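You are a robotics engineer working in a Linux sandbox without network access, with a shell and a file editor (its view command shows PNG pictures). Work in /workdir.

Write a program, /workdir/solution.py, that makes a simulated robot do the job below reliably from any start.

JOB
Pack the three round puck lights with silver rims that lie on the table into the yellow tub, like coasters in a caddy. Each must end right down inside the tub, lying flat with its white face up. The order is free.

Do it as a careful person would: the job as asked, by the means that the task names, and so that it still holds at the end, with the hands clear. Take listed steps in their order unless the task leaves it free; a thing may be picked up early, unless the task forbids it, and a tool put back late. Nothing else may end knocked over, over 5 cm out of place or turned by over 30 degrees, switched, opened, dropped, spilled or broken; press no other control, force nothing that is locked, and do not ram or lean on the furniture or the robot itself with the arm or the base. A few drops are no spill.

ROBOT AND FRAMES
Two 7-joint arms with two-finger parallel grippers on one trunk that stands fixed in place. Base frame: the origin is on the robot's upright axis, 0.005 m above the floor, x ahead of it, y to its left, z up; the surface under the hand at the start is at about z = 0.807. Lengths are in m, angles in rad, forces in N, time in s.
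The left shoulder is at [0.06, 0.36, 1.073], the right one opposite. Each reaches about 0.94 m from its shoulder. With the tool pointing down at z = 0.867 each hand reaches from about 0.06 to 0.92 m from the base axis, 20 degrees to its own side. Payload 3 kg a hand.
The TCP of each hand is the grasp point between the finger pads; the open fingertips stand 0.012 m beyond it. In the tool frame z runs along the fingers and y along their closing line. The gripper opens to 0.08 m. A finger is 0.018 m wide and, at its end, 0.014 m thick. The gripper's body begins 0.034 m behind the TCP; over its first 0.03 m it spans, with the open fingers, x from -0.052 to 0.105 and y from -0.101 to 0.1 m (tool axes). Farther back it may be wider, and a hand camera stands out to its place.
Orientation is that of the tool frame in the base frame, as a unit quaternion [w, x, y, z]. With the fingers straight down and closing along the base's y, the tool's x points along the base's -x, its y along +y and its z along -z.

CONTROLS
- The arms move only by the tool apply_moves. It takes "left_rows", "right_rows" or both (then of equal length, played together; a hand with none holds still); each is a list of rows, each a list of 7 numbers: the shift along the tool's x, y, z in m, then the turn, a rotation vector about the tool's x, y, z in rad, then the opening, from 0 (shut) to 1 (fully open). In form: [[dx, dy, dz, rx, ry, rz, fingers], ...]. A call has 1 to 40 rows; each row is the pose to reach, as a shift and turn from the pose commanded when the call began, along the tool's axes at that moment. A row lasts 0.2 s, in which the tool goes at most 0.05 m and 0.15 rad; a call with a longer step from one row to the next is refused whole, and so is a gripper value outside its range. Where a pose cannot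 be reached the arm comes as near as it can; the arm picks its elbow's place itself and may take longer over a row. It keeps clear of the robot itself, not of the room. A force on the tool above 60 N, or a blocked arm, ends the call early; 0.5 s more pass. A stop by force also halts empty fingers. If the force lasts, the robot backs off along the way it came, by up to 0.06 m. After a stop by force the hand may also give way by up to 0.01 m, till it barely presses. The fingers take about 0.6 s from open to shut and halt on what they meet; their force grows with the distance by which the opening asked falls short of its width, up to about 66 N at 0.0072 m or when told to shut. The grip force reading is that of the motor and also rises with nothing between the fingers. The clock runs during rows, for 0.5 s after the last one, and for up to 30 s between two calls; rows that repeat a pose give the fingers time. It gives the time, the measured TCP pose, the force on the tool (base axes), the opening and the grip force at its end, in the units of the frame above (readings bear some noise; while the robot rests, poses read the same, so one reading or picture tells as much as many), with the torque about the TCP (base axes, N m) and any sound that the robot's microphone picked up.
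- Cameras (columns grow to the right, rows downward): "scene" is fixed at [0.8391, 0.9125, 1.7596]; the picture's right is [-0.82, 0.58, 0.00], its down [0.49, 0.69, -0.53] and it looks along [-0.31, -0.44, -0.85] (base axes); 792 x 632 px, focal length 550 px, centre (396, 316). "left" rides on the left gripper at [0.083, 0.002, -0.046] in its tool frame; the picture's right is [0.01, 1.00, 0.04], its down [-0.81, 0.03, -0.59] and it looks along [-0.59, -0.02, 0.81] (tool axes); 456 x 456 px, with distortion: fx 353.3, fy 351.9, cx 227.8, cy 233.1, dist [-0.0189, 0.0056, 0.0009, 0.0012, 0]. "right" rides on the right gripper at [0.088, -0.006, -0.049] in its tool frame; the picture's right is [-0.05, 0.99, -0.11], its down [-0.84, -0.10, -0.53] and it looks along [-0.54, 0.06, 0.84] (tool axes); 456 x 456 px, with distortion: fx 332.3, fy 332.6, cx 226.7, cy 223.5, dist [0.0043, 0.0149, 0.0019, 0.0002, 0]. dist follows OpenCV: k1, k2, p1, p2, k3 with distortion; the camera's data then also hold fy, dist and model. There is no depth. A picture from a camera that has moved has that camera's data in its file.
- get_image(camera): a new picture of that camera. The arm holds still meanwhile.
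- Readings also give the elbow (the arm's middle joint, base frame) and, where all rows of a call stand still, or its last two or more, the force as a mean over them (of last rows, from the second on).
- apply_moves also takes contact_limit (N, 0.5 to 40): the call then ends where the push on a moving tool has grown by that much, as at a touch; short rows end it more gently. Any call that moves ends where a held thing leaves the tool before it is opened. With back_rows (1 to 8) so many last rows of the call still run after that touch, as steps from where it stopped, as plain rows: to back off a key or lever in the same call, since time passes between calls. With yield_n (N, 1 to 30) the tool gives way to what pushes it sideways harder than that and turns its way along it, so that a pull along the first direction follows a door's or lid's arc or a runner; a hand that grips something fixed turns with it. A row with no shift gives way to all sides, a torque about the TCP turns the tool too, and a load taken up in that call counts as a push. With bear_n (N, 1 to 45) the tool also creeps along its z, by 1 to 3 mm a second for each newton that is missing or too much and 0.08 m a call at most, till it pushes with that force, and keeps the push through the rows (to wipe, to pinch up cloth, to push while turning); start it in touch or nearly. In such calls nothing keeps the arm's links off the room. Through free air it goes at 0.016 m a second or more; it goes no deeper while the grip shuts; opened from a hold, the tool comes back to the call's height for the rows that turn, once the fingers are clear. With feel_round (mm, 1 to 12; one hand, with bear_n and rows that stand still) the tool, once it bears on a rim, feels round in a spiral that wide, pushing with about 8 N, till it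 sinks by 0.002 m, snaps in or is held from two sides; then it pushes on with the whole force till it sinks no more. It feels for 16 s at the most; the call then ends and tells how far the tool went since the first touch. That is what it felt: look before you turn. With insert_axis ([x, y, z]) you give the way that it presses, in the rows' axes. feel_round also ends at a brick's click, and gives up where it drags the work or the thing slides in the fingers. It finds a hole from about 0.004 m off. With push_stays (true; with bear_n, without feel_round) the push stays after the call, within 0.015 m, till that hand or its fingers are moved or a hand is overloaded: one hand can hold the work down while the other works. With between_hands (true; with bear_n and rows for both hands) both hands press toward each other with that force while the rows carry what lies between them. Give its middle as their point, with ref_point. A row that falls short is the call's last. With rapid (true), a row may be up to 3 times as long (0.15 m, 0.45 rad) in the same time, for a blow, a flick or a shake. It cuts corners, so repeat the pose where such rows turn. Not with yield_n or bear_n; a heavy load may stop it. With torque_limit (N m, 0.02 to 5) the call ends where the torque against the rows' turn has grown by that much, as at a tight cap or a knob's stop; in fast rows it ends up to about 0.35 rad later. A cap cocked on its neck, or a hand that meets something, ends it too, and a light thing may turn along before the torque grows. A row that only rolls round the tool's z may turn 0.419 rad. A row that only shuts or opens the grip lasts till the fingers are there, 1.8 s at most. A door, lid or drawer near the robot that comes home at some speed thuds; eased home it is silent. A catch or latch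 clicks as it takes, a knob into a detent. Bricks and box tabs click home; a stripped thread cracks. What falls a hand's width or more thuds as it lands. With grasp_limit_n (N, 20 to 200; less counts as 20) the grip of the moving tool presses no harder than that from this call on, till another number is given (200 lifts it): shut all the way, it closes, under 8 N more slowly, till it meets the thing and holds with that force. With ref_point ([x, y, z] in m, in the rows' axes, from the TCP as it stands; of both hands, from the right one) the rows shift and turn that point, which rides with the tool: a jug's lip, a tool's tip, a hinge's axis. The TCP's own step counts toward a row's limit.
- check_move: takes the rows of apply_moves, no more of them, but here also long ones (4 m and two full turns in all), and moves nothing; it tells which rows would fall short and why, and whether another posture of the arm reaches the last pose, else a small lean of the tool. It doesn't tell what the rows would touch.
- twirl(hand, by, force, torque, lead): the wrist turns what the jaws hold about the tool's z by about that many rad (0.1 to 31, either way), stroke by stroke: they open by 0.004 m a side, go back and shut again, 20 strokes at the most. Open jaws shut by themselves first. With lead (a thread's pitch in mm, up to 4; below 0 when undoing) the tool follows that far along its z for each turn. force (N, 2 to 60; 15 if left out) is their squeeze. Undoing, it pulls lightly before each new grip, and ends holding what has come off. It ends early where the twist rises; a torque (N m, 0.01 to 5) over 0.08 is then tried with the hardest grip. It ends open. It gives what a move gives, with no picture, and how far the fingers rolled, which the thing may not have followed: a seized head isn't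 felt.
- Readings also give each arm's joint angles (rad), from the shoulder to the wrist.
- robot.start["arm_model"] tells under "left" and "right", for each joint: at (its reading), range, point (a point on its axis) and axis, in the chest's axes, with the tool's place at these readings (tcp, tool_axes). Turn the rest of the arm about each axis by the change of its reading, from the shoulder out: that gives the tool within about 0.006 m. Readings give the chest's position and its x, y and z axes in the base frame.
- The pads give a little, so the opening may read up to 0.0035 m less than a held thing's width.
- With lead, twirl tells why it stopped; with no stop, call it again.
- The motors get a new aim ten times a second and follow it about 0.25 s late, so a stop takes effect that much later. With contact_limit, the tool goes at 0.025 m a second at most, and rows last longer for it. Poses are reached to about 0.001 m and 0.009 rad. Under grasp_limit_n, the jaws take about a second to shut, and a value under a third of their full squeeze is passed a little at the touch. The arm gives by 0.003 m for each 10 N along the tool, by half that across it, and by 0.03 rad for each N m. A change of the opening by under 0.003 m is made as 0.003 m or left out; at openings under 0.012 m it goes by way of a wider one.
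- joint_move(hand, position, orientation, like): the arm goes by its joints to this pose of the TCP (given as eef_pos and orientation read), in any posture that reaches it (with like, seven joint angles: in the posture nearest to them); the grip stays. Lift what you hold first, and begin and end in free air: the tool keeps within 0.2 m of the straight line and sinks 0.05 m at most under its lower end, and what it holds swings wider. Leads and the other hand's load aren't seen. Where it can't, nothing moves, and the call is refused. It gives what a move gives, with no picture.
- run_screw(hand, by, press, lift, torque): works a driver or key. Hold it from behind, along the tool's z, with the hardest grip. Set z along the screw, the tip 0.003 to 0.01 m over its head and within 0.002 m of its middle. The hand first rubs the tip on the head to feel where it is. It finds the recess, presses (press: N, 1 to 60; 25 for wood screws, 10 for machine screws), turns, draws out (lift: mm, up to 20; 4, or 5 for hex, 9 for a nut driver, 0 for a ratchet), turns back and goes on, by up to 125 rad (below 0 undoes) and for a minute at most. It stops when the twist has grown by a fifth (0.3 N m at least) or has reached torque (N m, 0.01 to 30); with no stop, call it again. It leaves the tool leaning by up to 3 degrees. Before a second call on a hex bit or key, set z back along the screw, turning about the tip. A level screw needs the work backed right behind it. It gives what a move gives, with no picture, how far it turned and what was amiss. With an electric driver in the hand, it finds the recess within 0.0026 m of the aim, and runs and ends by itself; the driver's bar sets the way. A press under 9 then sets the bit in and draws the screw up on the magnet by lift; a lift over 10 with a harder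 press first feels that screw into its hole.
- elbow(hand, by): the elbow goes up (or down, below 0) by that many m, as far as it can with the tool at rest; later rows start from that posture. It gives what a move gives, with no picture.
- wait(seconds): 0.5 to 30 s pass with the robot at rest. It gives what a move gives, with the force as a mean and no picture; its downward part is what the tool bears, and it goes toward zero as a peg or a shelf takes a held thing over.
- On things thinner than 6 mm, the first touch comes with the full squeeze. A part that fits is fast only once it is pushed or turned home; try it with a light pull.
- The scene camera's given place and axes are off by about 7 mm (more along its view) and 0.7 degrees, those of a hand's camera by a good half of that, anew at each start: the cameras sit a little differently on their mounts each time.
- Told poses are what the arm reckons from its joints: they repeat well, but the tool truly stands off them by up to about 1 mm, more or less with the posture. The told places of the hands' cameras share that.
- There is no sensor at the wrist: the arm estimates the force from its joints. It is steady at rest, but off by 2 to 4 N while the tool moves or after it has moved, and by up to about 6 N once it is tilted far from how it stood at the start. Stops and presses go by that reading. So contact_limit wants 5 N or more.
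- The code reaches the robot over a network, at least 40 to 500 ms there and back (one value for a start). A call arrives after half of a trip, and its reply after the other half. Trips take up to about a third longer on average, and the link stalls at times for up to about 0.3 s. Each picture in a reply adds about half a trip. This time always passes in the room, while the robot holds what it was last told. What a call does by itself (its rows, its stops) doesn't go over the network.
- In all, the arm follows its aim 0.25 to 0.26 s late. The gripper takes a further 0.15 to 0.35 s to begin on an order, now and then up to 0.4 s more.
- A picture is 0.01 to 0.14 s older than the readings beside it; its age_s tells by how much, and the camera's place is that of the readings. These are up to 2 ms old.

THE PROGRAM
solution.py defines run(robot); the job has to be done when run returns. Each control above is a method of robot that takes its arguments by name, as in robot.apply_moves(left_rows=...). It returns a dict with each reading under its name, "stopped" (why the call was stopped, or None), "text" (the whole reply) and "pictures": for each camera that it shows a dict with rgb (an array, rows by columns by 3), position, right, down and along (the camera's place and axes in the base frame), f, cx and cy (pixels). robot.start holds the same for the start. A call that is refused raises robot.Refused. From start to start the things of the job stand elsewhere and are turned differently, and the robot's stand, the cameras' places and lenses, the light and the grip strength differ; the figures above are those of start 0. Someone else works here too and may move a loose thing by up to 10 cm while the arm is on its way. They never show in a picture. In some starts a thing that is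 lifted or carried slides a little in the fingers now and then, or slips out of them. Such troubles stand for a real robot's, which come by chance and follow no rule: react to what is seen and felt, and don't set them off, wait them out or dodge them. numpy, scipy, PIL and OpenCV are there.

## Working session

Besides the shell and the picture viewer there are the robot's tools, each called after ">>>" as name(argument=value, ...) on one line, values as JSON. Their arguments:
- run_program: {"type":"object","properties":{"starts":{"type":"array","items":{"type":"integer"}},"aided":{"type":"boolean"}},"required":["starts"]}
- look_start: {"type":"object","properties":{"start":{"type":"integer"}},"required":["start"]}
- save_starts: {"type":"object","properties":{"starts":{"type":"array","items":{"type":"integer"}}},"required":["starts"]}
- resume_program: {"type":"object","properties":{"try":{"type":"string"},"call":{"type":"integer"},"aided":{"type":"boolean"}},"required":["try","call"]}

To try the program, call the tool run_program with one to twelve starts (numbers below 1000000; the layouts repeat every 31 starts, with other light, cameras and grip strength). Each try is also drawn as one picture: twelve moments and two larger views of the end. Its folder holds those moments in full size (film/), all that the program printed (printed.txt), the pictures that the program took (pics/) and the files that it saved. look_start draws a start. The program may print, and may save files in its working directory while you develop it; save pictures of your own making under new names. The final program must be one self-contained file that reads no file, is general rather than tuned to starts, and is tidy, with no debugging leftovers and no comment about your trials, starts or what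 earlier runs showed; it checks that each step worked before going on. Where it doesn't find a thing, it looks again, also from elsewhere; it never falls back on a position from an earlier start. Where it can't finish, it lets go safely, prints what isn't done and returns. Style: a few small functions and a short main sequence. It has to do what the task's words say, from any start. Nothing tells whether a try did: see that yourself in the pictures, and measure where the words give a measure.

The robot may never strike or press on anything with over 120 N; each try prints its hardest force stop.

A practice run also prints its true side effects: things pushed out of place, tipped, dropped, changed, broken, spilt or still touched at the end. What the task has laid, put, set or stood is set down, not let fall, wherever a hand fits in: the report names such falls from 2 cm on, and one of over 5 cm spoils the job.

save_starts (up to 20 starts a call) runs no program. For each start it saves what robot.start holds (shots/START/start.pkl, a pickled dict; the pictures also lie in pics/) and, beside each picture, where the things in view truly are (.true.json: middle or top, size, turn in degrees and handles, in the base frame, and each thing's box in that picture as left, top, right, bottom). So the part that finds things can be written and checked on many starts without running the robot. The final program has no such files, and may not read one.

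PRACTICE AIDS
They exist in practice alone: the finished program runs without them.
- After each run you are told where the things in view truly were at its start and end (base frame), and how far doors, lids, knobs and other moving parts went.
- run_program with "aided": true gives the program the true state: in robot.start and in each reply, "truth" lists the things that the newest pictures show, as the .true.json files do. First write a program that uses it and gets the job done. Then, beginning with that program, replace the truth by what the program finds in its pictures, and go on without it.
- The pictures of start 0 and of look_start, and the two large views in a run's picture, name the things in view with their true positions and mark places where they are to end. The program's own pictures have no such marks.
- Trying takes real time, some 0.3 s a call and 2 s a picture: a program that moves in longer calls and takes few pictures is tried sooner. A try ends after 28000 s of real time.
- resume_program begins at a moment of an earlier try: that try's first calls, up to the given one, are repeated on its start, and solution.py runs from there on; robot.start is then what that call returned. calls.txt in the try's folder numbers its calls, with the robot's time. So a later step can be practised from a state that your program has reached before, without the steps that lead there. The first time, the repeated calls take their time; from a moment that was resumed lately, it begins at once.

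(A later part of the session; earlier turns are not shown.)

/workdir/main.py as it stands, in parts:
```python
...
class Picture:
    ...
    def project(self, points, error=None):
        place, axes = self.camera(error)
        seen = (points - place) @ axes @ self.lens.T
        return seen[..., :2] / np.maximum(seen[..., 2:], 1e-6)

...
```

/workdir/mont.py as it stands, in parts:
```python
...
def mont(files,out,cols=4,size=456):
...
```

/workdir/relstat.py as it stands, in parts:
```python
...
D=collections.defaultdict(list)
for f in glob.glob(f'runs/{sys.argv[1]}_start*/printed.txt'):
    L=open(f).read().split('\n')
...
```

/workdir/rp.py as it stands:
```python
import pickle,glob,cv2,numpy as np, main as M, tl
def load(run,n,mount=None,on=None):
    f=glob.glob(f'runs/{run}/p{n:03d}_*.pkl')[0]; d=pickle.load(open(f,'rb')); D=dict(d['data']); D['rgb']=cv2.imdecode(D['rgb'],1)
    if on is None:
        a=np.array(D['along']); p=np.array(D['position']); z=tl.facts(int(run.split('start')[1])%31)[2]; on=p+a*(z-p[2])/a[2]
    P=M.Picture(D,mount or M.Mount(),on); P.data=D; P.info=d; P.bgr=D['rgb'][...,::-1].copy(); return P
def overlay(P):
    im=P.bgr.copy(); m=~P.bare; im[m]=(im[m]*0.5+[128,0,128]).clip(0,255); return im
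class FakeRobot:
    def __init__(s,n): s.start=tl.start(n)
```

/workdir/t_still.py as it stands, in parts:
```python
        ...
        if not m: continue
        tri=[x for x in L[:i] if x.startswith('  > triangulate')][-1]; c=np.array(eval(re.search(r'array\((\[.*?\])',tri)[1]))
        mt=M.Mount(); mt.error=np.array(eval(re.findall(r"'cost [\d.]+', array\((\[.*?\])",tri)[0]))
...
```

>>> run_program(starts=[200,201,202,203,204,205,206,207,208,209,210])

```text
start 200: the program ran to its end; ended at 493 s after 291 calls; force stops 0; side effects: none; picture: runs/039_start200/film.png
truly, at the start (base frame, m): puck light middle [0.553, 0.215, 0.936], turned 134.0 degrees; spare pot top [0.273, 0.546, 0.933], turned 104.0 degrees; puck light middle [0.386, 0.67, 0.936], turned 43.0 degrees; puck light middle [0.548, 0.823, 0.936], turned -31.0 degrees; bar pull middle [0.455, 0.348, 0.947], turned -69.0 degrees; yellow tub middle [0.273, 0.546, 0.965], turned 104.0 degrees; foam packing block middle [0.572, 0.037, 0.95]; bar pull middle [0.581, 0.384, 0.935], turned -111.0 degrees; label printer power button middle [0.764, 0.045, 1.017], slid to -0.0 (shut 0.0, open 0.002); cabinet knob middle [0.466, 0.619, 0.944], turned -68.0 degrees; puck lights drawer middle [0.825, 0.331, 1.21], slid to -0.0 (shut 0.0, open 0.151); bar pull middle [0.767, 0.537, 1.195], turned -86.0 degrees; cabinet knob middle [0.537, 0.691, 0.944], turned -46.0 degrees; label printer middle [0.854, 0.088, 0.998], turned -86.0 degrees; switches drawer middle [0.825, 0.331, 1.126], slid to 0.0 (shut 0.0, open 0.151)
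truly, at the end (base frame, m): puck light middle [0.279, 0.542, 0.94], turned 147.0 degrees; spare pot top [0.275, 0.545, 0.933], turned 104.0 degrees; puck light middle [0.268, 0.546, 0.953], turned 61.0 degrees; puck light middle [0.271, 0.55, 0.966], turned -5.0 degrees; yellow tub middle [0.275, 0.545, 0.965], turned 104.0 degrees; cabinet knob middle [0.466, 0.619, 0.944], turned -68.0 degrees; cabinet knob middle [0.431, 0.768, 0.944], turned -83.0 degrees; bar pull middle [0.455, 0.348, 0.947], turned -69.0 degrees; cabinet knob middle [0.507, 0.748, 0.944], turned -80.0 degrees; cabinet knob middle [0.537, 0.691, 0.944], turned -46.0 degrees; cabinet knob middle [0.449, 0.829, 0.944], turned -56.0 degrees
truly, parts that move: label printer power button slides from 0 (shut) to 2 (open) mm: -0 at the start, -0 to -0 on the way, -0 at the end; puck lights drawer slides from 0 (shut) to 151 (open) mm: -0 at the start, -0 to -0 on the way, -0 at the end; switches drawer slides from 0 (shut) to 151 (open) mm: 0 at the start, 0 to 0 on the way, 0 at the end; blue parts cabinet ninth drawer slides from 0 (shut) to 151 (open) mm: 27.4 at the start, 27.4 to 27.4 on the way, 27.4 at the end; blue parts cabinet twelfth drawer slides from 0 (shut) to 151 (open) mm: 0 at the start, 0 to 0 on the way, 0 at the end; driver bits drawer slides from 0 (shut) to 151 (open) mm: 0 at the start, 0 to 0 on the way, 0 at the end; corner blocks drawer slides from 0 (shut) to 151 (open) mm: 0 at the start, 0 to 0 on the way, 0 at the end; long pulls drawer slides from 0 (shut) to 151 (open) mm: 0 at the start, 0 to 0 on the way, 0 at the end

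start 201: the program ran to its end; ended at 678 s after 398 calls; force stops 0; side effects: none; picture: runs/039_start201/film.png
truly, at the start (base frame, m): puck light middle [0.214, -0.684, 0.922], turned -121.0 degrees; spare pot top [0.387, -0.684, 0.92], turned 167.0 degrees; puck light middle [0.287, -0.206, 0.922], turned 46.0 degrees; puck light middle [0.606, -0.093, 0.922], turned 126.0 degrees; angle bracket middle [0.778, -0.09, 1.11], turned -94.0 degrees; angle bracket middle [0.774, -0.137, 1.11], turned -94.0 degrees; eighth concealed hinge arm middle [0.488, 0.023, 0.925], turned to -0.0 degrees (shut 0.0, open 95.0); rubber door stop middle [0.8, -0.021, 1.1], turned -93.0 degrees; twelfth concealed hinge arm middle [0.414, 0.029, 0.925], turned to -0.0 degrees (shut 0.0, open 95.0); angles drawer middle [0.809, -0.116, 1.112], slid to 0.0 (shut 0.0, open 0.125); concealed hinge middle [0.497, 0.077, 0.923], turned -99.0 degrees; rubber door stop middle [0.805, 0.021, 1.1], turned -95.0 degrees; door stops drawer middle [0.818, -0.001, 1.112], slid to 0.0 (shut 0.0, open 0.125); angle bracket middle [0.816, -0.093, 1.11], turned -97.0 degrees; angle bracket middle [0.812, -0.141, 1.11], turned -96.0 degrees; concealed hinge middle [0.419, 0.083, 0.923], turned -96.0 degrees
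truly, at the end (base frame, m): puck light middle [0.391, -0.682, 0.939], turned -57.0 degrees; spare pot top [0.387, -0.683, 0.92], turned 166.0 degrees; puck light middle [0.389, -0.678, 0.926], turned 32.0 degrees; puck light middle [0.381, -0.688, 0.953], turned 61.0 degrees; yellow tub middle [0.387, -0.683, 0.951], turned 166.0 degrees; concealed hinge middle [0.373, 0.446, 0.923], turned -98.0 degrees; thirteenth concealed hinge arm middle [0.365, 0.393, 0.925], turned to -0.0 degrees (shut 0.0, open 95.0); concealed hinge middle [0.45, 0.44, 0.923], turned -95.0 degrees; bar pull middle [0.504, -0.637, 0.933], turned -120.0 degrees; concealed hinge middle [0.362, 0.327, 0.923], turned -99.0 degrees; ninth concealed hinge arm middle [0.446, 0.386, 0.925], turned to -0.0 degrees (shut 0.0, open 95.0)
truly, parts that move: eighth concealed hinge arm turns from 0 (shut) to 95 (open) degrees: -0 at the start, -0 to -0 on the way, -0 at the end; twelfth concealed hinge arm turns from 0 (shut) to 95 (open) degrees: -0 at the start, -0 to -0 on the way, -0 at the end; angles drawer slides from 0 (shut) to 125 (open) mm: 0 at the start, 0 to 0 on the way, 0 at the end; door stops drawer slides from 0 (shut) to 125 (open) mm: 0 at the start, 0 to 0 on the way, 0 at the end; thirteenth concealed hinge arm turns from 0 (shut) to 95 (open) degrees: -0 at the start, -0 to -0 on the way, -0 at the end; ninth concealed hinge arm turns from 0 (shut) to 95 (open) degrees: -0 at the start, -0 to -0 on the way, -0 at the end; puck lights drawer slides from 0 (shut) to 149 (open) mm: 0 at the start, 0 to 0 on the way, 0 at the end; long pulls drawer slides from 0 (shut) to 149 (open) mm: 0 at the start, 0 to 0 on the way, 0 at the end

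start 202: the program ran to its end; ended at 486 s after 335 calls; force stops 0; side effects: none; picture: runs/039_start202/film.png
truly, at the start (base frame, m): puck light middle [0.476, -0.024, 0.935], turned 55.0 degrees; spare pot top [0.444, 0.331, 0.933], turned -127.0 degrees; puck light middle [0.663, 0.45, 0.935], turned -171.0 degrees; puck light middle [0.584, 0.701, 0.935], turned -2.0 degrees; foam packing block middle [0.577, -0.04, 0.95]; bar pull middle [0.478, 0.166, 0.947], turned -132.0 degrees; bar pull middle [0.616, 0.123, 0.934], turned -104.0 degrees; yellow tub middle [0.444, 0.331, 0.966], turned -127.0 degrees; label printer power button middle [0.769, -0.051, 1.016], slid to -0.0 (shut 0.0, open 0.002); cabinet knob middle [0.515, 0.402, 0.943], turned -106.0 degrees; cabinet knob middle [0.49, 0.48, 0.943], turned -136.0 degrees; puck lights drawer middle [0.828, 0.227, 1.208], slid to 0.0273 (shut 0.0, open 0.151); cabinet knob middle [0.582, 0.436, 0.943], turned -89.0 degrees; cabinet knob middle [0.514, 0.581, 0.943], turned -73.0 degrees; switches drawer middle [0.856, 0.226, 1.125], slid to 0.0 (shut 0.0, open 0.151); cabinet knob middle [0.592, 0.521, 0.943], turned -102.0 degrees
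truly, at the end (base frame, m): puck light middle [0.443, 0.332, 0.967], turned 77.0 degrees; spare pot top [0.444, 0.331, 0.933], turned -127.0 degrees; puck light middle [0.444, 0.339, 0.953], turned 166.0 degrees; puck light middle [0.443, 0.327, 0.94], turned -45.0 degrees; cabinet knob middle [0.49, 0.48, 0.943], turned -136.0 degrees; cabinet knob middle [0.514, 0.581, 0.943], turned -73.0 degrees; yellow tub middle [0.444, 0.331, 0.965], turned -127.0 degrees; cabinet knob middle [0.515, 0.402, 0.943], turned -106.0 degrees
truly, parts that move: label printer power button slides from 0 (shut) to 2 (open) mm: -0 at the start, -0 to -0 on the way, -0 at the end; puck lights drawer slides from 0 (shut) to 151 (open) mm: 27.3 at the start, 27.3 to 27.3 on the way, 27.3 at the end; switches drawer slides from 0 (shut) to 151 (open) mm: 0 at the start, 0 to 0 on the way, 0 at the end; blue parts cabinet ninth drawer slides from 0 (shut) to 151 (open) mm: 0 at the start, 0 to 0 on the way, 0 at the end; corner blocks drawer slides from 0 (shut) to 151 (open) mm: 0 at the start, 0 to 0 on the way, 0 at the end; driver bits drawer slides from 0 (shut) to 151 (open) mm: 0 at the start, 0 to 0 on the way, 0 at the end; long pulls drawer slides from 0 (shut) to 151 (open) mm: 0 at the start, 0 to 0 on the way, 0 at the end; hinge plates drawer slides from 0 (shut) to 151 (open) mm: 0 at the start, 0 to 0 on the way, 0 at the end

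start 203: the program ran to its end; ended at 532 s after 374 calls; force stops 0; side effects: none; picture: runs/039_start203/film.png
truly, at the start (base frame, m): puck light middle [0.744, -0.083, 0.924], turned 178.0 degrees; spare pot top [0.583, 0.135, 0.922], turned 90.0 degrees; puck light middle [0.781, 0.163, 0.924], turned -133.0 degrees; puck light middle [0.916, 0.365, 0.924], turned 71.0 degrees; puck lights drawer middle [0.801, -0.389, 1.194], slid to 0.0 (shut 0.0, open 0.149); corner block middle [0.908, -0.231, 1.102], turned 51.0 degrees; switches drawer middle [0.801, -0.389, 1.112], slid to -0.0 (shut 0.0, open 0.149); long pulls drawer middle [0.935, -0.232, 1.194], slid to 0.0 (shut 0.0, open 0.149); bar pull middle [0.718, -0.192, 0.936], turned -177.0 degrees; corner blocks drawer middle [0.916, -0.216, 1.112], slid to 0.0251 (shut 0.0, open 0.149); yellow tub middle [0.583, 0.135, 0.953], turned 90.0 degrees; bar pull middle [0.677, -0.304, 0.923], turned -165.0 degrees; blue parts cabinet ninth drawer middle [0.801, -0.389, 1.03], slid to 0.0 (shut 0.0, open 0.149); driver bits drawer middle [0.935, -0.232, 1.03], slid to 0.0 (shut 0.0, open 0.149)
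truly, at the end (base frame, m): puck light middle [0.585, 0.124, 0.954], turned -92.0 degrees; spare pot top [0.582, 0.129, 0.922], turned 90.0 degrees; puck light middle [0.579, 0.124, 0.941], turned 51.0 degrees; foam packing block middle [0.421, -0.422, 0.939]; label printer power button middle [0.562, -0.549, 1.004], slid to -0.0 (shut 0.0, open 0.002)
truly, parts that move: puck lights drawer slides from 0 (shut) to 149 (open) mm: 0 at the start, 0 to 0 on the way, 0 at the end; switches drawer slides from 0 (shut) to 149 (open) mm: -0 at the start, -0 to -0 on the way, -0 at the end; long pulls drawer slides from 0 (shut) to 149 (open) mm: 0 at the start, 0 to 0 on the way, 0 at the end; corner blocks drawer slides from 0 (shut) to 149 (open) mm: 25.1 at the start, 25.1 to 25.1 on the way, 25.1 at the end; blue parts cabinet ninth drawer slides from 0 (shut) to 149 (open) mm: 0 at the start, 0 to 0 on the way, 0 at the end; driver bits drawer slides from 0 (shut) to 149 (open) mm: 0 at the start, 0 to 0 on the way, 0 at the end; sixteenth concealed hinge arm turns from 0 (shut) to 95 (open) degrees: -0 at the start, -0 to -0 on the way, -0 at the end; twelfth concealed hinge arm turns from 0 (shut) to 95 (open) degrees: -0 at the start, -0 to -0 on the way, -0 at the end

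start 204: the program ran to its end; ended at 814 s after 553 calls; force stops 0; side effects: none; picture: runs/039_start204/film.png
truly, at the start (base frame, m): puck light middle [0.465, -0.855, 0.912], turned -99.0 degrees; spare pot top [0.372, -0.505, 0.909], turned -105.0 degrees; puck light middle [0.308, -0.182, 0.912], turned 107.0 degrees; puck light middle [0.448, -0.11, 0.912], turned 160.0 degrees; yellow tub middle [0.372, -0.505, 0.939], turned -105.0 degrees; bar pull middle [0.495, -0.602, 0.924], turned -105.0 degrees; twelfth concealed hinge arm middle [0.444, -0.024, 0.915], turned to -0.0 degrees (shut 0.0, open 95.0); eighth concealed hinge arm middle [0.554, -0.018, 0.915], turned to -0.0 degrees (shut 0.0, open 95.0); concealed hinge middle [0.444, 0.031, 0.913], turned -90.0 degrees; concealed hinge middle [0.547, 0.036, 0.913], turned -83.0 degrees; cabinet knob middle [0.552, -0.223, 0.92], turned -37.0 degrees; concealed hinge middle [0.333, -0.022, 0.913], turned -117.0 degrees; sixteenth concealed hinge arm middle [0.308, -0.071, 0.915], turned to -0.0 degrees (shut 0.0, open 95.0); eleventh concealed hinge arm middle [0.446, 0.096, 0.915], turned to -0.0 degrees (shut 0.0, open 95.0); seventh concealed hinge arm middle [0.515, 0.098, 0.915], turned to -0.0 degrees (shut 0.0, open 95.0); cabinet knob middle [0.504, -0.267, 0.92], turned -131.0 degrees
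truly, at the end (base frame, m): puck light middle [0.374, -0.503, 0.94], turned -117.0 degrees; spare pot top [0.373, -0.503, 0.909], turned -106.0 degrees; puck light middle [0.377, -0.501, 0.928], turned 17.0 degrees; puck light middle [0.374, -0.497, 0.915], turned 108.0 degrees; yellow tub middle [0.373, -0.503, 0.939], turned -106.0 degrees; concealed hinge middle [0.357, 0.387, 0.913], turned -92.0 degrees; bar pull middle [0.495, -0.602, 0.924], turned -105.0 degrees; thirteenth concealed hinge arm middle [0.355, 0.332, 0.915], turned to -0.0 degrees (shut 0.0, open 95.0); ninth concealed hinge arm middle [0.436, 0.334, 0.915], turned to -0.0 degrees (shut 0.0, open 95.0)
truly, parts that move: twelfth concealed hinge arm turns from 0 (shut) to 95 (open) degrees: -0 at the start, -0 to -0 on the way, -0 at the end; eighth concealed hinge arm turns from 0 (shut) to 95 (open) degrees: -0 at the start, -0 to -0 on the way, -0 at the end; sixteenth concealed hinge arm turns from 0 (shut) to 95 (open) degrees: -0 at the start, -0 to -0 on the way, -0 at the end; eleventh concealed hinge arm turns from 0 (shut) to 95 (open) degrees: -0 at the start, -0 to -0 on the way, -0 at the end; seventh concealed hinge arm turns from 0 (shut) to 95 (open) degrees: -0 at the start, -0 to -0 on the way, -0 at the end; thirteenth concealed hinge arm turns from 0 (shut) to 95 (open) degrees: -0 at the start, -0 to -0 on the way, -0 at the end; long pulls drawer slides from 0 (shut) to 149 (open) mm: 0 at the start, 0 to 0 on the way, 0 at the end; ninth concealed hinge arm turns from 0 (shut) to 95 (open) degrees: -0 at the start, -0 to -0 on the way, -0 at the end

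start 205: the program ran to its end; ended at 503 s after 330 calls; force stops 0; side effects: none; picture: runs/039_start205/film.png
truly, at the start (base frame, m): puck light middle [0.349, 0.016, 0.956], turned 101.0 degrees; spare pot top [0.41, 0.409, 0.954], turned 14.0 degrees; puck light middle [0.279, 0.66, 0.956], turned -111.0 degrees; puck light middle [0.492, 0.863, 0.956], turned -114.0 degrees; yellow tub middle [0.41, 0.409, 0.987], turned 14.0 degrees; cabinet knob middle [0.525, 0.548, 0.964], turned -81.0 degrees; cabinet knob middle [0.566, 0.532, 0.964], turned -71.0 degrees; cabinet knob middle [0.448, 0.641, 0.964], turned -33.0 degrees; cabinet knob middle [0.548, 0.65, 0.964], turned -95.0 degrees; foam packing block middle [0.553, -0.013, 0.971]; cabinet knob middle [0.492, 0.705, 0.964], turned -47.0 degrees; label printer power button middle [0.75, -0.015, 1.039], slid to -0.0 (shut 0.0, open 0.002); bar pull middle [0.439, 0.225, 0.969], turned -98.0 degrees; bar pull middle [0.55, 0.212, 0.969], turned -102.0 degrees; long pulls drawer middle [0.822, 0.488, 1.236], slid to 0.0 (shut 0.0, open 0.155); puck lights drawer middle [0.797, 0.273, 1.236], slid to 0.0291 (shut 0.0, open 0.155)
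truly, at the end (base frame, m): puck light middle [0.411, 0.4, 0.988], turned -94.0 degrees; spare pot top [0.41, 0.408, 0.954], turned 14.0 degrees; puck light middle [0.409, 0.415, 0.961], turned -152.0 degrees; yellow tub middle [0.41, 0.408, 0.987], turned 14.0 degrees; cabinet knob middle [0.448, 0.641, 0.964], turned -33.0 degrees; cabinet knob middle [0.492, 0.705, 0.964], turned -47.0 degrees; cabinet knob middle [0.525, 0.548, 0.964], turned -81.0 degrees; cabinet knob middle [0.548, 0.65, 0.964], turned -95.0 degrees; cabinet knob middle [0.566, 0.532, 0.964], turned -71.0 degrees
truly, parts that move: label printer power button slides from 0 (shut) to 2 (open) mm: -0 at the start, -0 to -0 on the way, -0 at the end; long pulls drawer slides from 0 (shut) to 155 (open) mm: 0 at the start, 0 to 0 on the way, 0 at the end; puck lights drawer slides from 0 (shut) to 155 (open) mm: 29.1 at the start, 29.1 to 29.1 on the way, 29.1 at the end; switches drawer slides from 0 (shut) to 155 (open) mm: 0 at the start, 0 to 0 on the way, 0 at the end; corner blocks drawer slides from 0 (shut) to 155 (open) mm: -0 at the start, -0 to -0 on the way, -0 at the end; driver bits drawer slides from 0 (shut) to 155 (open) mm: 0 at the start, 0 to 0 on the way, 0 at the end; blue parts cabinet ninth drawer slides from 0 (shut) to 155 (open) mm: 0 at the start, 0 to 0 on the way, 0 at the end; blue parts cabinet twelfth drawer slides from 0 (shut) to 155 (open) mm: 28 at the start, 28 to 28 on the way, 28 at the end

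start 206: the program ran to its end; ended at 467 s after 327 calls; force stops 0; side effects: none; picture: runs/039_start206/film.png
truly, at the start (base frame, m): puck light middle [0.382, 0.271, 0.913], turned 150.0 degrees; spare pot top [0.408, 0.412, 0.911], turned 104.0 degrees; puck light middle [0.546, 0.741, 0.913], turned -179.0 degrees; puck light middle [0.397, 0.694, 0.913], turned -12.0 degrees; bar pull middle [0.559, 0.224, 0.912], turned -110.0 degrees; foam packing block middle [0.578, -0.079, 0.927]; bar pull middle [0.478, 0.265, 0.912], turned -128.0 degrees; cabinet knob middle [0.492, 0.552, 0.92], turned -80.0 degrees; yellow tub middle [0.408, 0.412, 0.941], turned 104.0 degrees; cabinet knob middle [0.515, 0.622, 0.92], turned -124.0 degrees; cabinet knob middle [0.554, 0.554, 0.92], turned -93.0 degrees; cabinet knob middle [0.559, 0.46, 0.92], turned -94.0 degrees; cabinet knob middle [0.575, 0.661, 0.92], turned -105.0 degrees; switches drawer middle [0.874, 0.158, 1.099], slid to 0.0 (shut 0.0, open 0.148); blue parts cabinet ninth drawer middle [0.874, 0.158, 1.018], slid to 0.0 (shut 0.0, open 0.148); blue parts cabinet twelfth drawer middle [0.844, 0.161, 0.936], slid to 0.0295 (shut 0.0, open 0.148)
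truly, at the end (base frame, m): puck light middle [0.406, 0.42, 0.93], turned -121.0 degrees; spare pot top [0.405, 0.415, 0.911], turned 104.0 degrees; puck light middle [0.405, 0.407, 0.943], turned 144.0 degrees; yellow tub middle [0.405, 0.415, 0.941], turned 104.0 degrees; cabinet knob middle [0.492, 0.552, 0.92], turned -80.0 degrees; cabinet knob middle [0.515, 0.622, 0.92], turned -124.0 degrees; cabinet knob middle [0.554, 0.554, 0.92], turned -93.0 degrees; cabinet knob middle [0.559, 0.46, 0.92], turned -94.0 degrees; cabinet knob middle [0.575, 0.661, 0.92], turned -105.0 degrees
truly, parts that move: switches drawer slides from 0 (shut) to 148 (open) mm: 0 at the start, 0 to 0 on the way, 0 at the end; blue parts cabinet ninth drawer slides from 0 (shut) to 148 (open) mm: 0 at the start, 0 to 0 on the way, 0 at the end; blue parts cabinet twelfth drawer slides from 0 (shut) to 148 (open) mm: 29.5 at the start, 29.5 to 29.5 on the way, 29.5 at the end; driver bits drawer slides from 0 (shut) to 148 (open) mm: 27.2 at the start, 27.2 to 27.2 on the way, 27.2 at the end; corner blocks drawer slides from 0 (shut) to 148 (open) mm: -0 at the start, -0 to -0 on the way, -0 at the end; sixteenth concealed hinge arm turns from 0 (shut) to 95 (open) degrees: -0 at the start, -0 to -0 on the way, -0 at the end; twelfth concealed hinge arm turns from 0 (shut) to 95 (open) degrees: -0 at the start, -0 to -0 on the way, -0 at the end; eighth concealed hinge arm turns from 0 (shut) to 95 (open) degrees: -0 at the start, -0 to -0 on the way, -0 at the end

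start 207: the program ran to its end; ended at 1525 s after 959 calls; force stops 0; side effects: none; picture: runs/039_start207/film.png
truly, at the start (base frame, m): puck light middle [0.408, -0.174, 0.828], turned 111.0 degrees; puck light middle [0.685, 0.031, 0.828], turned 84.0 degrees; puck light middle [0.857, 0.142, 0.828], turned -50.0 degrees; switches drawer middle [0.764, -0.475, 0.998], slid to 0.0254 (shut 0.0, open 0.135); puck lights drawer middle [0.78, -0.495, 1.073], slid to -0.0 (shut 0.0, open 0.135); bar pull middle [0.604, -0.332, 0.827], turned -137.0 degrees; bar pull middle [0.568, -0.244, 0.839], turned -144.0 degrees; spare light switch middle [0.791, -0.509, 0.993], turned -141.0 degrees; blue parts cabinet ninth drawer middle [0.78, -0.495, 0.924], slid to 0.0 (shut 0.0, open 0.135); bar pull middle [0.886, -0.327, 1.059], turned -141.0 degrees; foam packing block middle [0.436, -0.458, 0.841]; yellow tub middle [0.725, -0.206, 0.854], turned -7.0 degrees; blue parts cabinet twelfth drawer middle [0.763, -0.475, 0.85], slid to 0.0261 (shut 0.0, open 0.135); long pulls drawer middle [0.91, -0.358, 1.073], slid to 0.0263 (shut 0.0, open 0.135); corner blocks drawer middle [0.926, -0.379, 0.998], slid to -0.0 (shut 0.0, open 0.135); label printer middle [0.616, -0.639, 0.884], turned -142.0 degrees
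truly, at the end (base frame, m): puck light middle [0.728, -0.208, 0.855], turned -112.0 degrees; puck light middle [0.726, -0.214, 0.843], turned 25.0 degrees; foam packing block middle [0.436, -0.458, 0.841]; label printer power button middle [0.539, -0.596, 0.901], slid to -0.0 (shut 0.0, open 0.002); label printer middle [0.616, -0.639, 0.884], turned -142.0 degrees
truly, parts that move: switches drawer slides from 0 (shut) to 135 (open) mm: 25.4 at the start, 25.4 to 25.4 on the way, 25.4 at the end; puck lights drawer slides from 0 (shut) to 135 (open) mm: -0 at the start, -0 to -0 on the way, -0 at the end; blue parts cabinet ninth drawer slides from 0 (shut) to 135 (open) mm: 0 at the start, 0 to 0 on the way, 0 at the end; blue parts cabinet twelfth drawer slides from 0 (shut) to 135 (open) mm: 26.1 at the start, 26.1 to 26.1 on the way, 26.1 at the end; long pulls drawer slides from 0 (shut) to 135 (open) mm: 26.3 at the start, 26.3 to 26.3 on the way, 26.3 at the end; corner blocks drawer slides from 0 (shut) to 135 (open) mm: -0 at the start, -0 to -0 on the way, -0 at the end; driver bits drawer slides from 0 (shut) to 135 (open) mm: 27 at the start, 27 to 27 on the way, 27 at the end; black sticks drawer slides from 0 (shut) to 135 (open) mm: -0 at the start, -0 to -0 on the way, -0 at the end

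start 208: the program ran to its end; ended at 771 s after 498 calls; force stops 0; side effects: none; picture: runs/039_start208/film.png
truly, at the start (base frame, m): puck light middle [0.337, -0.304, 0.825], turned -55.0 degrees; spare pot top [0.596, -0.089, 0.823], turned 173.0 degrees; puck light middle [0.673, 0.085, 0.825], turned -140.0 degrees; puck light middle [0.813, 0.36, 0.825], turned 46.0 degrees; yellow tub middle [0.596, -0.089, 0.85], turned 173.0 degrees; puck lights drawer middle [0.782, -0.37, 1.067], slid to 0.0 (shut 0.0, open 0.134); bar pull middle [0.545, -0.264, 0.836], turned -136.0 degrees; switches drawer middle [0.782, -0.37, 0.993], slid to 0.0 (shut 0.0, open 0.134); bar pull middle [0.487, -0.26, 0.824], turned -132.0 degrees; cabinet knob middle [0.716, -0.075, 0.831], turned -171.0 degrees; blue parts cabinet ninth drawer middle [0.782, -0.37, 0.92], slid to 0.0 (shut 0.0, open 0.134); long pulls drawer middle [0.905, -0.231, 1.067], slid to 0.0 (shut 0.0, open 0.134); corner blocks drawer middle [0.905, -0.231, 0.993], slid to 0.0 (shut 0.0, open 0.134); cabinet knob middle [0.694, 0.008, 0.831], turned -78.0 degrees; cabinet knob middle [0.754, 0.086, 0.831], turned -166.0 degrees; blue parts cabinet twelfth drawer middle [0.762, -0.352, 0.846], slid to 0.0265 (shut 0.0, open 0.134)
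truly, at the end (base frame, m): puck light middle [0.598, -0.093, 0.84], turned 107.0 degrees; spare pot top [0.599, -0.087, 0.823], turned 173.0 degrees; puck light middle [0.603, -0.087, 0.851], turned -160.0 degrees; puck light middle [0.599, -0.089, 0.828], turned 8.0 degrees; foam packing block middle [0.44, -0.392, 0.838]
truly, parts that move: puck lights drawer slides from 0 (shut) to 134 (open) mm: 0 at the start, 0 to 0 on the way, 0 at the end; switches drawer slides from 0 (shut) to 134 (open) mm: 0 at the start, 0 to 0 on the way, 0 at the end; blue parts cabinet ninth drawer slides from 0 (shut) to 134 (open) mm: 0 at the start, 0 to 0 on the way, 0 at the end; long pulls drawer slides from 0 (shut) to 134 (open) mm: 0 at the start, 0 to 0 on the way, 0 at the end; corner blocks drawer slides from 0 (shut) to 134 (open) mm: 0 at the start, 0 to 0 on the way, 0 at the end; blue parts cabinet twelfth drawer slides from 0 (shut) to 134 (open) mm: 26.5 at the start, 26.5 to 26.5 on the way, 26.5 at the end; driver bits drawer slides from 0 (shut) to 134 (open) mm: 0 at the start, 0 to 0 on the way, 0 at the end; black sticks drawer slides from 0 (shut) to 134 (open) mm: 25.2 at the start, 25.2 to 25.2 on the way, 25.2 at the end

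start 209: the program ran to its end; ended at 874 s after 551 calls; force stops 0; side effects: none; picture: runs/039_start209/film.png
truly, at the start (base frame, m): puck light middle [0.424, -0.071, 0.945], turned 84.0 degrees; puck light middle [0.393, 0.299, 0.945], turned 32.0 degrees; puck light middle [0.613, 0.662, 0.945], turned 27.0 degrees; bar pull middle [0.545, 0.088, 0.943], turned -32.0 degrees; puck lights drawer middle [0.776, 0.106, 1.222], slid to 0.0279 (shut 0.0, open 0.153); bar pull middle [0.665, 0.139, 0.943], turned -87.0 degrees; switches drawer middle [0.803, 0.108, 1.138], slid to 0.0 (shut 0.0, open 0.153); bar pull middle [0.713, 0.314, 1.207], turned -85.0 degrees; yellow tub middle [0.263, 0.183, 0.973], turned 109.0 degrees; foam packing block middle [0.552, -0.193, 0.96]; cabinet knob middle [0.53, 0.512, 0.953], turned -104.0 degrees; blue parts cabinet ninth drawer middle [0.803, 0.108, 1.053], slid to 0.0 (shut 0.0, open 0.153); cabinet knob middle [0.563, 0.361, 0.953], turned -96.0 degrees; cabinet knob middle [0.58, 0.488, 0.953], turned -109.0 degrees; long pulls drawer middle [0.758, 0.317, 1.222], slid to 0.0279 (shut 0.0, open 0.153); cabinet knob middle [0.603, 0.433, 0.953], turned -55.0 degrees
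truly, at the end (base frame, m): puck light middle [0.268, 0.183, 0.974], turned -5.0 degrees; sixteenth concealed hinge arm middle [0.256, 0.815, 0.948], turned to -0.0 degrees (shut 0.0, open 95.0); twelfth concealed hinge arm middle [0.341, 0.822, 0.948], turned to -0.0 degrees (shut 0.0, open 95.0); cabinet knob middle [0.53, 0.512, 0.953], turned -104.0 degrees; concealed hinge middle [0.258, 0.873, 0.946], turned -91.0 degrees; eighth concealed hinge arm middle [0.418, 0.829, 0.948], turned to -0.0 degrees (shut 0.0, open 95.0); cabinet knob middle [0.587, 0.59, 0.953], turned -47.0 degrees; cabinet knob middle [0.58, 0.488, 0.953], turned -109.0 degrees
truly, parts that move: puck lights drawer slides from 0 (shut) to 153 (open) mm: 27.9 at the start, 27.9 to 27.9 on the way, 27.9 at the end; switches drawer slides from 0 (shut) to 153 (open) mm: 0 at the start, 0 to 0 on the way, 0 at the end; blue parts cabinet ninth drawer slides from 0 (shut) to 153 (open) mm: 0 at the start, 0 to 0 on the way, 0 at the end; long pulls drawer slides from 0 (shut) to 153 (open) mm: 27.9 at the start, 27.9 to 27.9 on the way, 27.9 at the end; sixteenth concealed hinge arm turns from 0 (shut) to 95 (open) degrees: -0 at the start, -0 to -0 on the way, -0 at the end; twelfth concealed hinge arm turns from 0 (shut) to 95 (open) degrees: -0 at the start, -0 to -0 on the way, -0 at the end; label printer power button slides from 0 (shut) to 2 (open) mm: -0 at the start, -0 to -0 on the way, -0 at the end; blue parts cabinet twelfth drawer slides from 0 (shut) to 153 (open) mm: 0 at the start, 0 to 0 on the way, 0 at the end

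start 210: the program ran to its end; ended at 723 s after 464 calls; force stops 0; side effects: none; picture: runs/039_start210/film.png
truly, at the start (base frame, m): puck light middle [0.435, -0.019, 0.818], turned 59.0 degrees; spare pot top [0.5, 0.079, 0.816], turned -78.0 degrees; puck light middle [0.627, 0.163, 0.818], turned -121.0 degrees; puck light middle [0.828, 0.358, 0.818], turned 129.0 degrees; bar pull middle [0.483, -0.09, 0.817], turned -129.0 degrees; bar pull middle [0.573, -0.16, 0.817], turned -81.0 degrees; yellow tub middle [0.5, 0.079, 0.846], turned -78.0 degrees; puck lights drawer middle [0.75, -0.316, 1.06], slid to 0.0264 (shut 0.0, open 0.134); switches drawer middle [0.75, -0.316, 0.986], slid to 0.0259 (shut 0.0, open 0.134); cabinet knob middle [0.656, 0.085, 0.824], turned -165.0 degrees; cabinet knob middle [0.702, 0.033, 0.824], turned -127.0 degrees; corner blocks drawer middle [0.871, -0.175, 0.986], slid to 0.0251 (shut 0.0, open 0.134); long pulls drawer middle [0.89, -0.192, 1.06], slid to 0.0 (shut 0.0, open 0.134); foam packing block middle [0.429, -0.362, 0.831]; blue parts cabinet ninth drawer middle [0.77, -0.333, 0.913], slid to 0.0 (shut 0.0, open 0.134); cabinet knob middle [0.741, 0.209, 0.824], turned -137.0 degrees
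truly, at the end (base frame, m): puck light middle [0.497, 0.069, 0.847], turned 129.0 degrees; spare pot top [0.499, 0.076, 0.816], turned -79.0 degrees; puck light middle [0.495, 0.072, 0.822], turned -133.0 degrees; puck light middle [0.496, 0.072, 0.835], turned 94.0 degrees; foam packing block middle [0.429, -0.362, 0.831]
truly, parts that move: puck lights drawer slides from 0 (shut) to 134 (open) mm: 26.4 at the start, 26.4 to 26.4 on the way, 26.4 at the end; switches drawer slides from 0 (shut) to 134 (open) mm: 25.9 at the start, 25.9 to 25.9 on the way, 25.9 at the end; corner blocks drawer slides from 0 (shut) to 134 (open) mm: 25.1 at the start, 25.1 to 25.1 on the way, 25.1 at the end; long pulls drawer slides from 0 (shut) to 134 (open) mm: 0 at the start, 0 to 0 on the way, 0 at the end; blue parts cabinet ninth drawer slides from 0 (shut) to 134 (open) mm: 0 at the start, 0 to 0 on the way, 0 at the end; label printer power button slides from 0 (shut) to 2 (open) mm: -0 at the start, -0 to -0 on the way, -0 at the end; black sticks drawer slides from 0 (shut) to 134 (open) mm: 25.5 at the start, 25.5 to 25.5 on the way, 25.5 at the end; sixteenth concealed hinge arm turns from 0 (shut) to 95 (open) degrees: -0 at the start, -0 to -0 on the way, -0 at the end
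```

```bash
cd /workdir; cat story.py | head -60; grep -l leant runs/039*/printed.txt; grep -c "Not done\|CRASH" runs/039*/printed.txt
```

```text
"""story.py RUN [start]: compact account of the steps of a try."""
import sys,glob,re,numpy as np
num=r'-?\d+\.?\d*(?:e-?\d+)?'
def things(l):
    t=l.split(' | ')[-1] if ' | ' in l else ''
    P=[(np.array(eval(a)),b) for a,b in re.findall(r'P(\[[^\]]*\])(/\w+)?',t)]; T=re.findall(r'T(\[[^\]]*\])',t)
    return P,(np.array(eval(T[0])) if T else None)
mm=lambda v:str((np.asarray(v)*1000).round().astype(int)).replace(' ',',').replace('[,','[').replace(',,',',').replace(',,',',')
for d in sorted(glob.glob('runs/%s_start%s'%(sys.argv[1],sys.argv[2] if len(sys.argv)>2 else '*'))):
    out=[]; T0=None; pk=None; Tb=None
    for l in open(d+'/printed.txt'):
        P,T=things(l); head=l.split(' | ')[0]
        if T0 is None: T0=T
        v=[float(x) for x in re.findall(num,re.sub(r'#\d+-\d+|float\d\d','',head))]
        n=(re.findall(r'#\d+-(\d+)',head) or [''])[0]
        near=lambda c:min(P,key=lambda p:np.linalg.norm(p[0][:2]-c[:2])) if P else None
        if l.startswith('  > count_packed'): out.append('\n #%s n=%.1f'%(n,v[0]))
        elif l.startswith('  stands'): out.append(l.split()[1][0].upper()+':'+re.sub(r'[^a-z0-9.]','',l[l.index('['):]))
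        elif l.startswith('  > free_places'): out=out[:-1] if out[-1].startswith('free') else out; out.append('free(%d,%s)'%(v[1],'%.1f'%v[5] if len(v)>5 else 'inf'))
        elif l.startswith('  > pick'): pk=np.array(v[:3]); out.append('pick(%.2f,%.2f,y%d,l%d)'%(v[0],v[1],np.degrees(v[3]),round(np.degrees(v[4]))))
        elif l.startswith('  > pass_on'): out.append('passed')
        elif l.startswith('  > draw_out'): out.append('drawn')
        elif l.startswith('  > find_face'):
            p=near(np.array(v[:3])); out.append('face'+('(r%d e%d)'%(np.linalg.norm(p[0][:2]-pk[:2])*1000,1000*np.linalg.norm(v[:2]-p[0][:2])) if p else '')); Tb=T
        elif l.startswith('  > lay_in'): out.append('LAID'+(' tub'+mm((T-T0)[:2]) if T is not None and T0 is not None else ''))
        elif l.startswith('  ! ') and not l.startswith('  ! spot') and not (out and out[-1].startswith('!')): out.append('!%s#%s'%(l.split()[1],n))
        elif l.startswith('Setback'): out.append('<'+re.sub(r'stopped in row \d+ \(\w+ hand\): ','',l[9:].strip())[:48]+'>')
        elif l.startswith(('Not done','CRASH','cpu')) or 'Error' in l: out.append(l.strip())
    print(' '.join(['==',d[5:],*out]).replace('<the held thing left the tool; the commanded pose>','SLIP').replace('<the puck slipped out of the fingers>','SLIP'))
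runs/039_start200/printed.txt:0
runs/039_start201/printed.txt:0
runs/039_start202/printed.txt:0
runs/039_start203/printed.txt:0
runs/039_start204/printed.txt:0
runs/039_start205/printed.txt:0
runs/039_start206/printed.txt:0
runs/039_start207/printed.txt:0
runs/039_start208/printed.txt:0
runs/039_start209/printed.txt:0
runs/039_start210/printed.txt:0
```

```bash
cd /workdir && python3 story.py 039 2>&1 | cut -c1-330
```

```text
== 039_start200 
 #33 n=0.0 L:l1.6 pick(0.55,0.21,y123,l26) face LAID 
 #110 n=1.1 L:linf free(58,0.6) pick(0.39,0.67,y13,l0) passed L:l0.2 pick(0.34,0.74,y153,l26) face LAID 
 #223 n=2.2 L:l3.4 pick(0.55,0.82,y113,l26) face LAID 
 #290 n=3.1 cpu 12
== 039_start201 
 #33 n=0.0 L:rinf free(43,8.1) pick(0.29,-0.21,y-68,l0) passed R:r0.7 pick(0.40,-0.32,y-103,l26) face LAID 
 #140 n=1.1 R:rinf free(17,0.5) !pick#172 <no puck is seen near [ 0.21 -0.68  0.93]> 
 #182 n=1.1 R:rinf free(17,0.4) pick(0.20,-0.75,y-99,l0) passed R:r0.1 pick(0.32,-0.86,y-162,l26) face LAID 
 #288 n=2.1 R:rinf free(95,0.6) pick(0.61,-0.09,y16,l18) passed R:r0.1 pick(0.50,-0.20,y120,l26) face LAID 
 #397 n=3.0 cpu 17
== 039_start202 
 #32 n=0.0 L:l0.1 pick(0.58,0.70,y133,l26) face LAID 
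 #103 n=1.1 L:linf free(215,0.4) pick(0.66,0.45,y8,l0) passed L:l0.1 pick(0.46,0.68,y149,l26) face LAID 
 #222 n=2.0 L:linf free(25,0.4) pick(0.48,-0.02,y-22,l0) passed L:l0.1 pick(0.42,0.06,y-139,l26) face LAID 
 #333 n=3.0 cpu 16
== 039_start203 
 #31 n=0.0 L:linfrinf free(68,0.3) !pick#66 <no puck is seen near [0.92 0.37 0.93]> 
 #76 n=0.0 L:l2.3rinf pick(0.78,0.16,y74,l26) face LAID 
 #146 n=1.1 L:linfrinf free(78,0.3) pick(0.90,0.29,y-4,l24) passed L:l0.1rinf pick(0.76,0.22,y88,l26) face LAID 
 #258 n=2.1 R:linfrinf free(54,0.3) pick(0.75,-0.08,y1,l0) passed R:l0.1r0.5 pick(0.64,-0.04,y-100,l26) face LAID 
 #372 n=3.0 cpu 18
== 039_start204 
 #32 n=0.0 R:r1.9 !pick#59 <no puck is seen near [ 0.47 -0.85  0.92]> 
 #71 n=0.0 R:rinf free(60,1.2) pick(0.45,-0.11,y53,l0) !pass_on#120 SLIP 
 #130 n=0.0 R:rinf free(57,1.2) pick(0.45,-0.11,y52,l0) !pass_on#179 SLIP 
 #189 n=0.0 R:rinf free(54,1.2) pick(0.44,-0.11,y43,l0) passed R:r0.5 pick(0.56,-0.76,y-128,l26) face LAID 
 #308 n=1.2 L:rinf free(58,5.2) pick(0.31,-0.18,y-35,l0) passed R:r2.1 pick(0.42,-0.22,y91,l26) !stand_up#376 SLIP 
 #394 n=1.2 R:r2.2 pick(0.42,-0.24,y138,l26) face LAID 
 #471 n=2.1 R:r2.8 pick(0.43,-0.90,y74,l26) face LAID 
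 #552 n=3.1 cpu 33
== 039_start205 
 #31 n=0.0 L:l0.4 pick(0.49,0.86,y129,l26) face LAID 
 #101 n=1.1 L:l2.9 !pick#130 <no puck is seen near [0.35 0.02 0.96]> 
 #142 n=1.1 L:l2.8 pick(0.28,0.66,y-56,l26) face LAID 
 #215 n=2.0 L:linf free(39,0.6) pick(0.27,-0.04,y-122,l18) passed L:l0.1 pick(0.36,0.08,y-153,l26) face LAID 
 #329 n=3.0 cpu 13
== 039_start206 
 #32 n=0.0 L:linf free(30,0.4) pick(0.40,0.69,y35,l0) passed L:l0.1 pick(0.64,0.60,y-77,l26) face LAID 
 #141 n=1.1 L:linf free(56,1.1) pick(0.38,0.27,y-55,l0) passed L:l0.3 pick(0.64,0.42,y-113,l26) face LAID 
 #249 n=2.1 L:l1.1 pick(0.55,0.74,y147,l26) face LAID 
 #325 n=3.0 cpu 13
== 039_start207 
 #34 n=0.0 R:rinf free(2,8.4) pick(0.69,0.03,y-7,l0) passed R:r4.0 free(8,4.5) pick(0.60,-0.08,y27,l0) !pass_on#137 SLIP 
 #148 n=0.0 R:rinf free(20,2.1) pick(0.41,-0.17,y-11,l0) passed R:r0.8 pick(0.44,-0.32,y126,l26) face LAID 
 #265 n=1.1 R:rinf free(16,0.9) pick(0.60,-0.14,y21,l0) passed R:r0.3 pick(0.46,-0.32,y125,l26) !stand_up#349 SLIP 
 #368 n=1.1 R:rinf free(18,2.3) pick(0.46,-0.32,y5,l0) !pass_on#415 SLIP 
 #425 n=1.0 R:rinf free(16,2.9) pick(0.46,-0.32,y5,l0) !pass_on#476 SLIP 
 #487 n=1.0 L:rinf free(47,12.5) pick(0.86,0.14,y-5,l18) !pass_on#518 SLIP 
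 #532 n=1.0 L:rinf free(69,12.5) pick(0.75,0.01,y-36,l0) passed R:rinf free(6,5.2) pick(0.60,-0.12,y23,l0) passed R:rinf free(5,7.5) pick(0.72,-0.04,y-24,l0) passed R:r3.9 pick(0.60,-0.08,y-112,l26) face LAID 
 #736 n=2.0 R:r1.1 pick(0.44,-0.32,y126,l26) face !lay_in#802 SLIP face !pinch#819 <the fingers missed the standing puck> face !pinch#831 <the fingers missed the standing puck> <a standing puck does not get into the tub> 
 #842 n=2.0 R:rinf free(21,2.3) pick(0.49,-0.28,y10,l0) passed R:r2.1 pick(0.44,-0.24,y-112,l26) face LAID 
 #957 n=3.0 cpu 56
== 039_start208 
 #34 n=0.0 L:l2.7rinf pick(0.81,0.36,y-100,l26) !stand_up#67 SLIP 
 #82 n=0.0 L:linfr3.9 free(52,1.2) pick(0.67,0.09,y-33,l0) passed L:l1.3r0.6 pick(0.64,0.10,y85,l26) !stand_up#154 SLIP 
 #170 n=0.0 L:l3.0rinf pick(0.81,0.36,y-99,l26) face LAID 
 #249 n=1.0 L:linfrinf free(33,1.2) pick(0.34,-0.30,y-87,l10) passed L:l0.6rinf pick(0.74,0.22,y68,l26) !stand_up#332 SLIP 
 #347 n=1.0 L:l1.5rinf pick(0.73,0.19,y76,l26) face LAID 
 #424 n=2.0 L:l2.2r0.9 pick(0.65,0.09,y95,l26) face LAID 
 #497 n=3.1 cpu 22
== 039_start209 
 #33 n=0.0 L:rinf free(41,12.2) !pick#62 <no puck is seen near [0.61 0.66 0.94]> 
 #76 n=0.0 R:r2.0 pick(0.39,0.30,y-56,l26) face !lay_in#137 SLIP !find_face#151 <no puck stands on edge> 
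 #160 n=0.0 R:r0.6 pick(0.42,-0.07,y158,l26) face LAID 
 #235 n=1.1 R:rinf free(12,2.3) pick(0.34,0.35,y108,l10) passed R:r0.1 pick(0.44,0.26,y-51,l26) face LAID 
 #346 n=2.1 L:rinf free(56,7.9) pick(0.55,0.68,y23,l10) passed R:r3.2 pick(0.42,0.30,y-48,l26) !stand_up#421 SLIP 
 #433 n=2.1 R:rinf free(17,0.9) pick(0.41,0.31,y62,l0) passed R:r0.1 pick(0.44,0.26,y-51,l26) face LAID 
 #548 n=3.1 cpu 26
== 039_start210 
 #31 n=0.0 L:linfrinf free(132,1.0) pick(0.63,0.16,y-19,l0) passed L:l0.6r7.1 pick(0.66,-0.04,y-133,l26) face LAID 
 #150 n=1.1 L:l3.6rinf free(186,1.6) pick(0.83,0.36,y19,l0) passed L:l2.9r0.2 !pick#226 <no puck is seen near [ 0.38 -0.18  0.82]> 
 #236 n=1.1 L:linfr3.5 R:l5.9r3.0 pick(0.33,-0.15,y-61,l26) face LAID 
 #342 n=2.1 L:linfrinf free(101,2.0) pick(0.43,-0.02,y-85,l0) passed L:l1.0r2.7 pick(0.66,-0.04,y-133,l26) face LAID 
 #462 n=3.1 cpu 40
```

```bash
cd /workdir && cat > t_layers.py <<'E'
import sys,glob,re
from rp import *; from mont import mont
ims=[]
for d in sorted(glob.glob(f'runs/{sys.argv[1]}_start*')):
    L=open(d+'/printed.txt').read().split('\n'); last=0
    for i,l in enumerate(L):
        m=re.match(r'  > count_packed #\d+-(\d+) ([\d.]+)',l)
        if m and round(float(m[2]))>last:
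            last=round(float(m[2])); c=np.array(eval(re.search(r'array\((\[.*?\])',L[i-1])[1]))
            P=load(d[5:],int(m[1])); u,v=P.project(c)
            im=cv2.getRectSubPix(P.bgr,(280,280),(float(u),float(v))); im=(255*(im/255)**0.7).astype(np.uint8)
            cv2.putText(im,d[14:]+':'+str(last),(5,25),0,.9,(0,0,255),2); ims.append(im)
mont(ims,'v/a.png',9,190)
E
python3 t_layers.py 039
```

```text
(no output)
```

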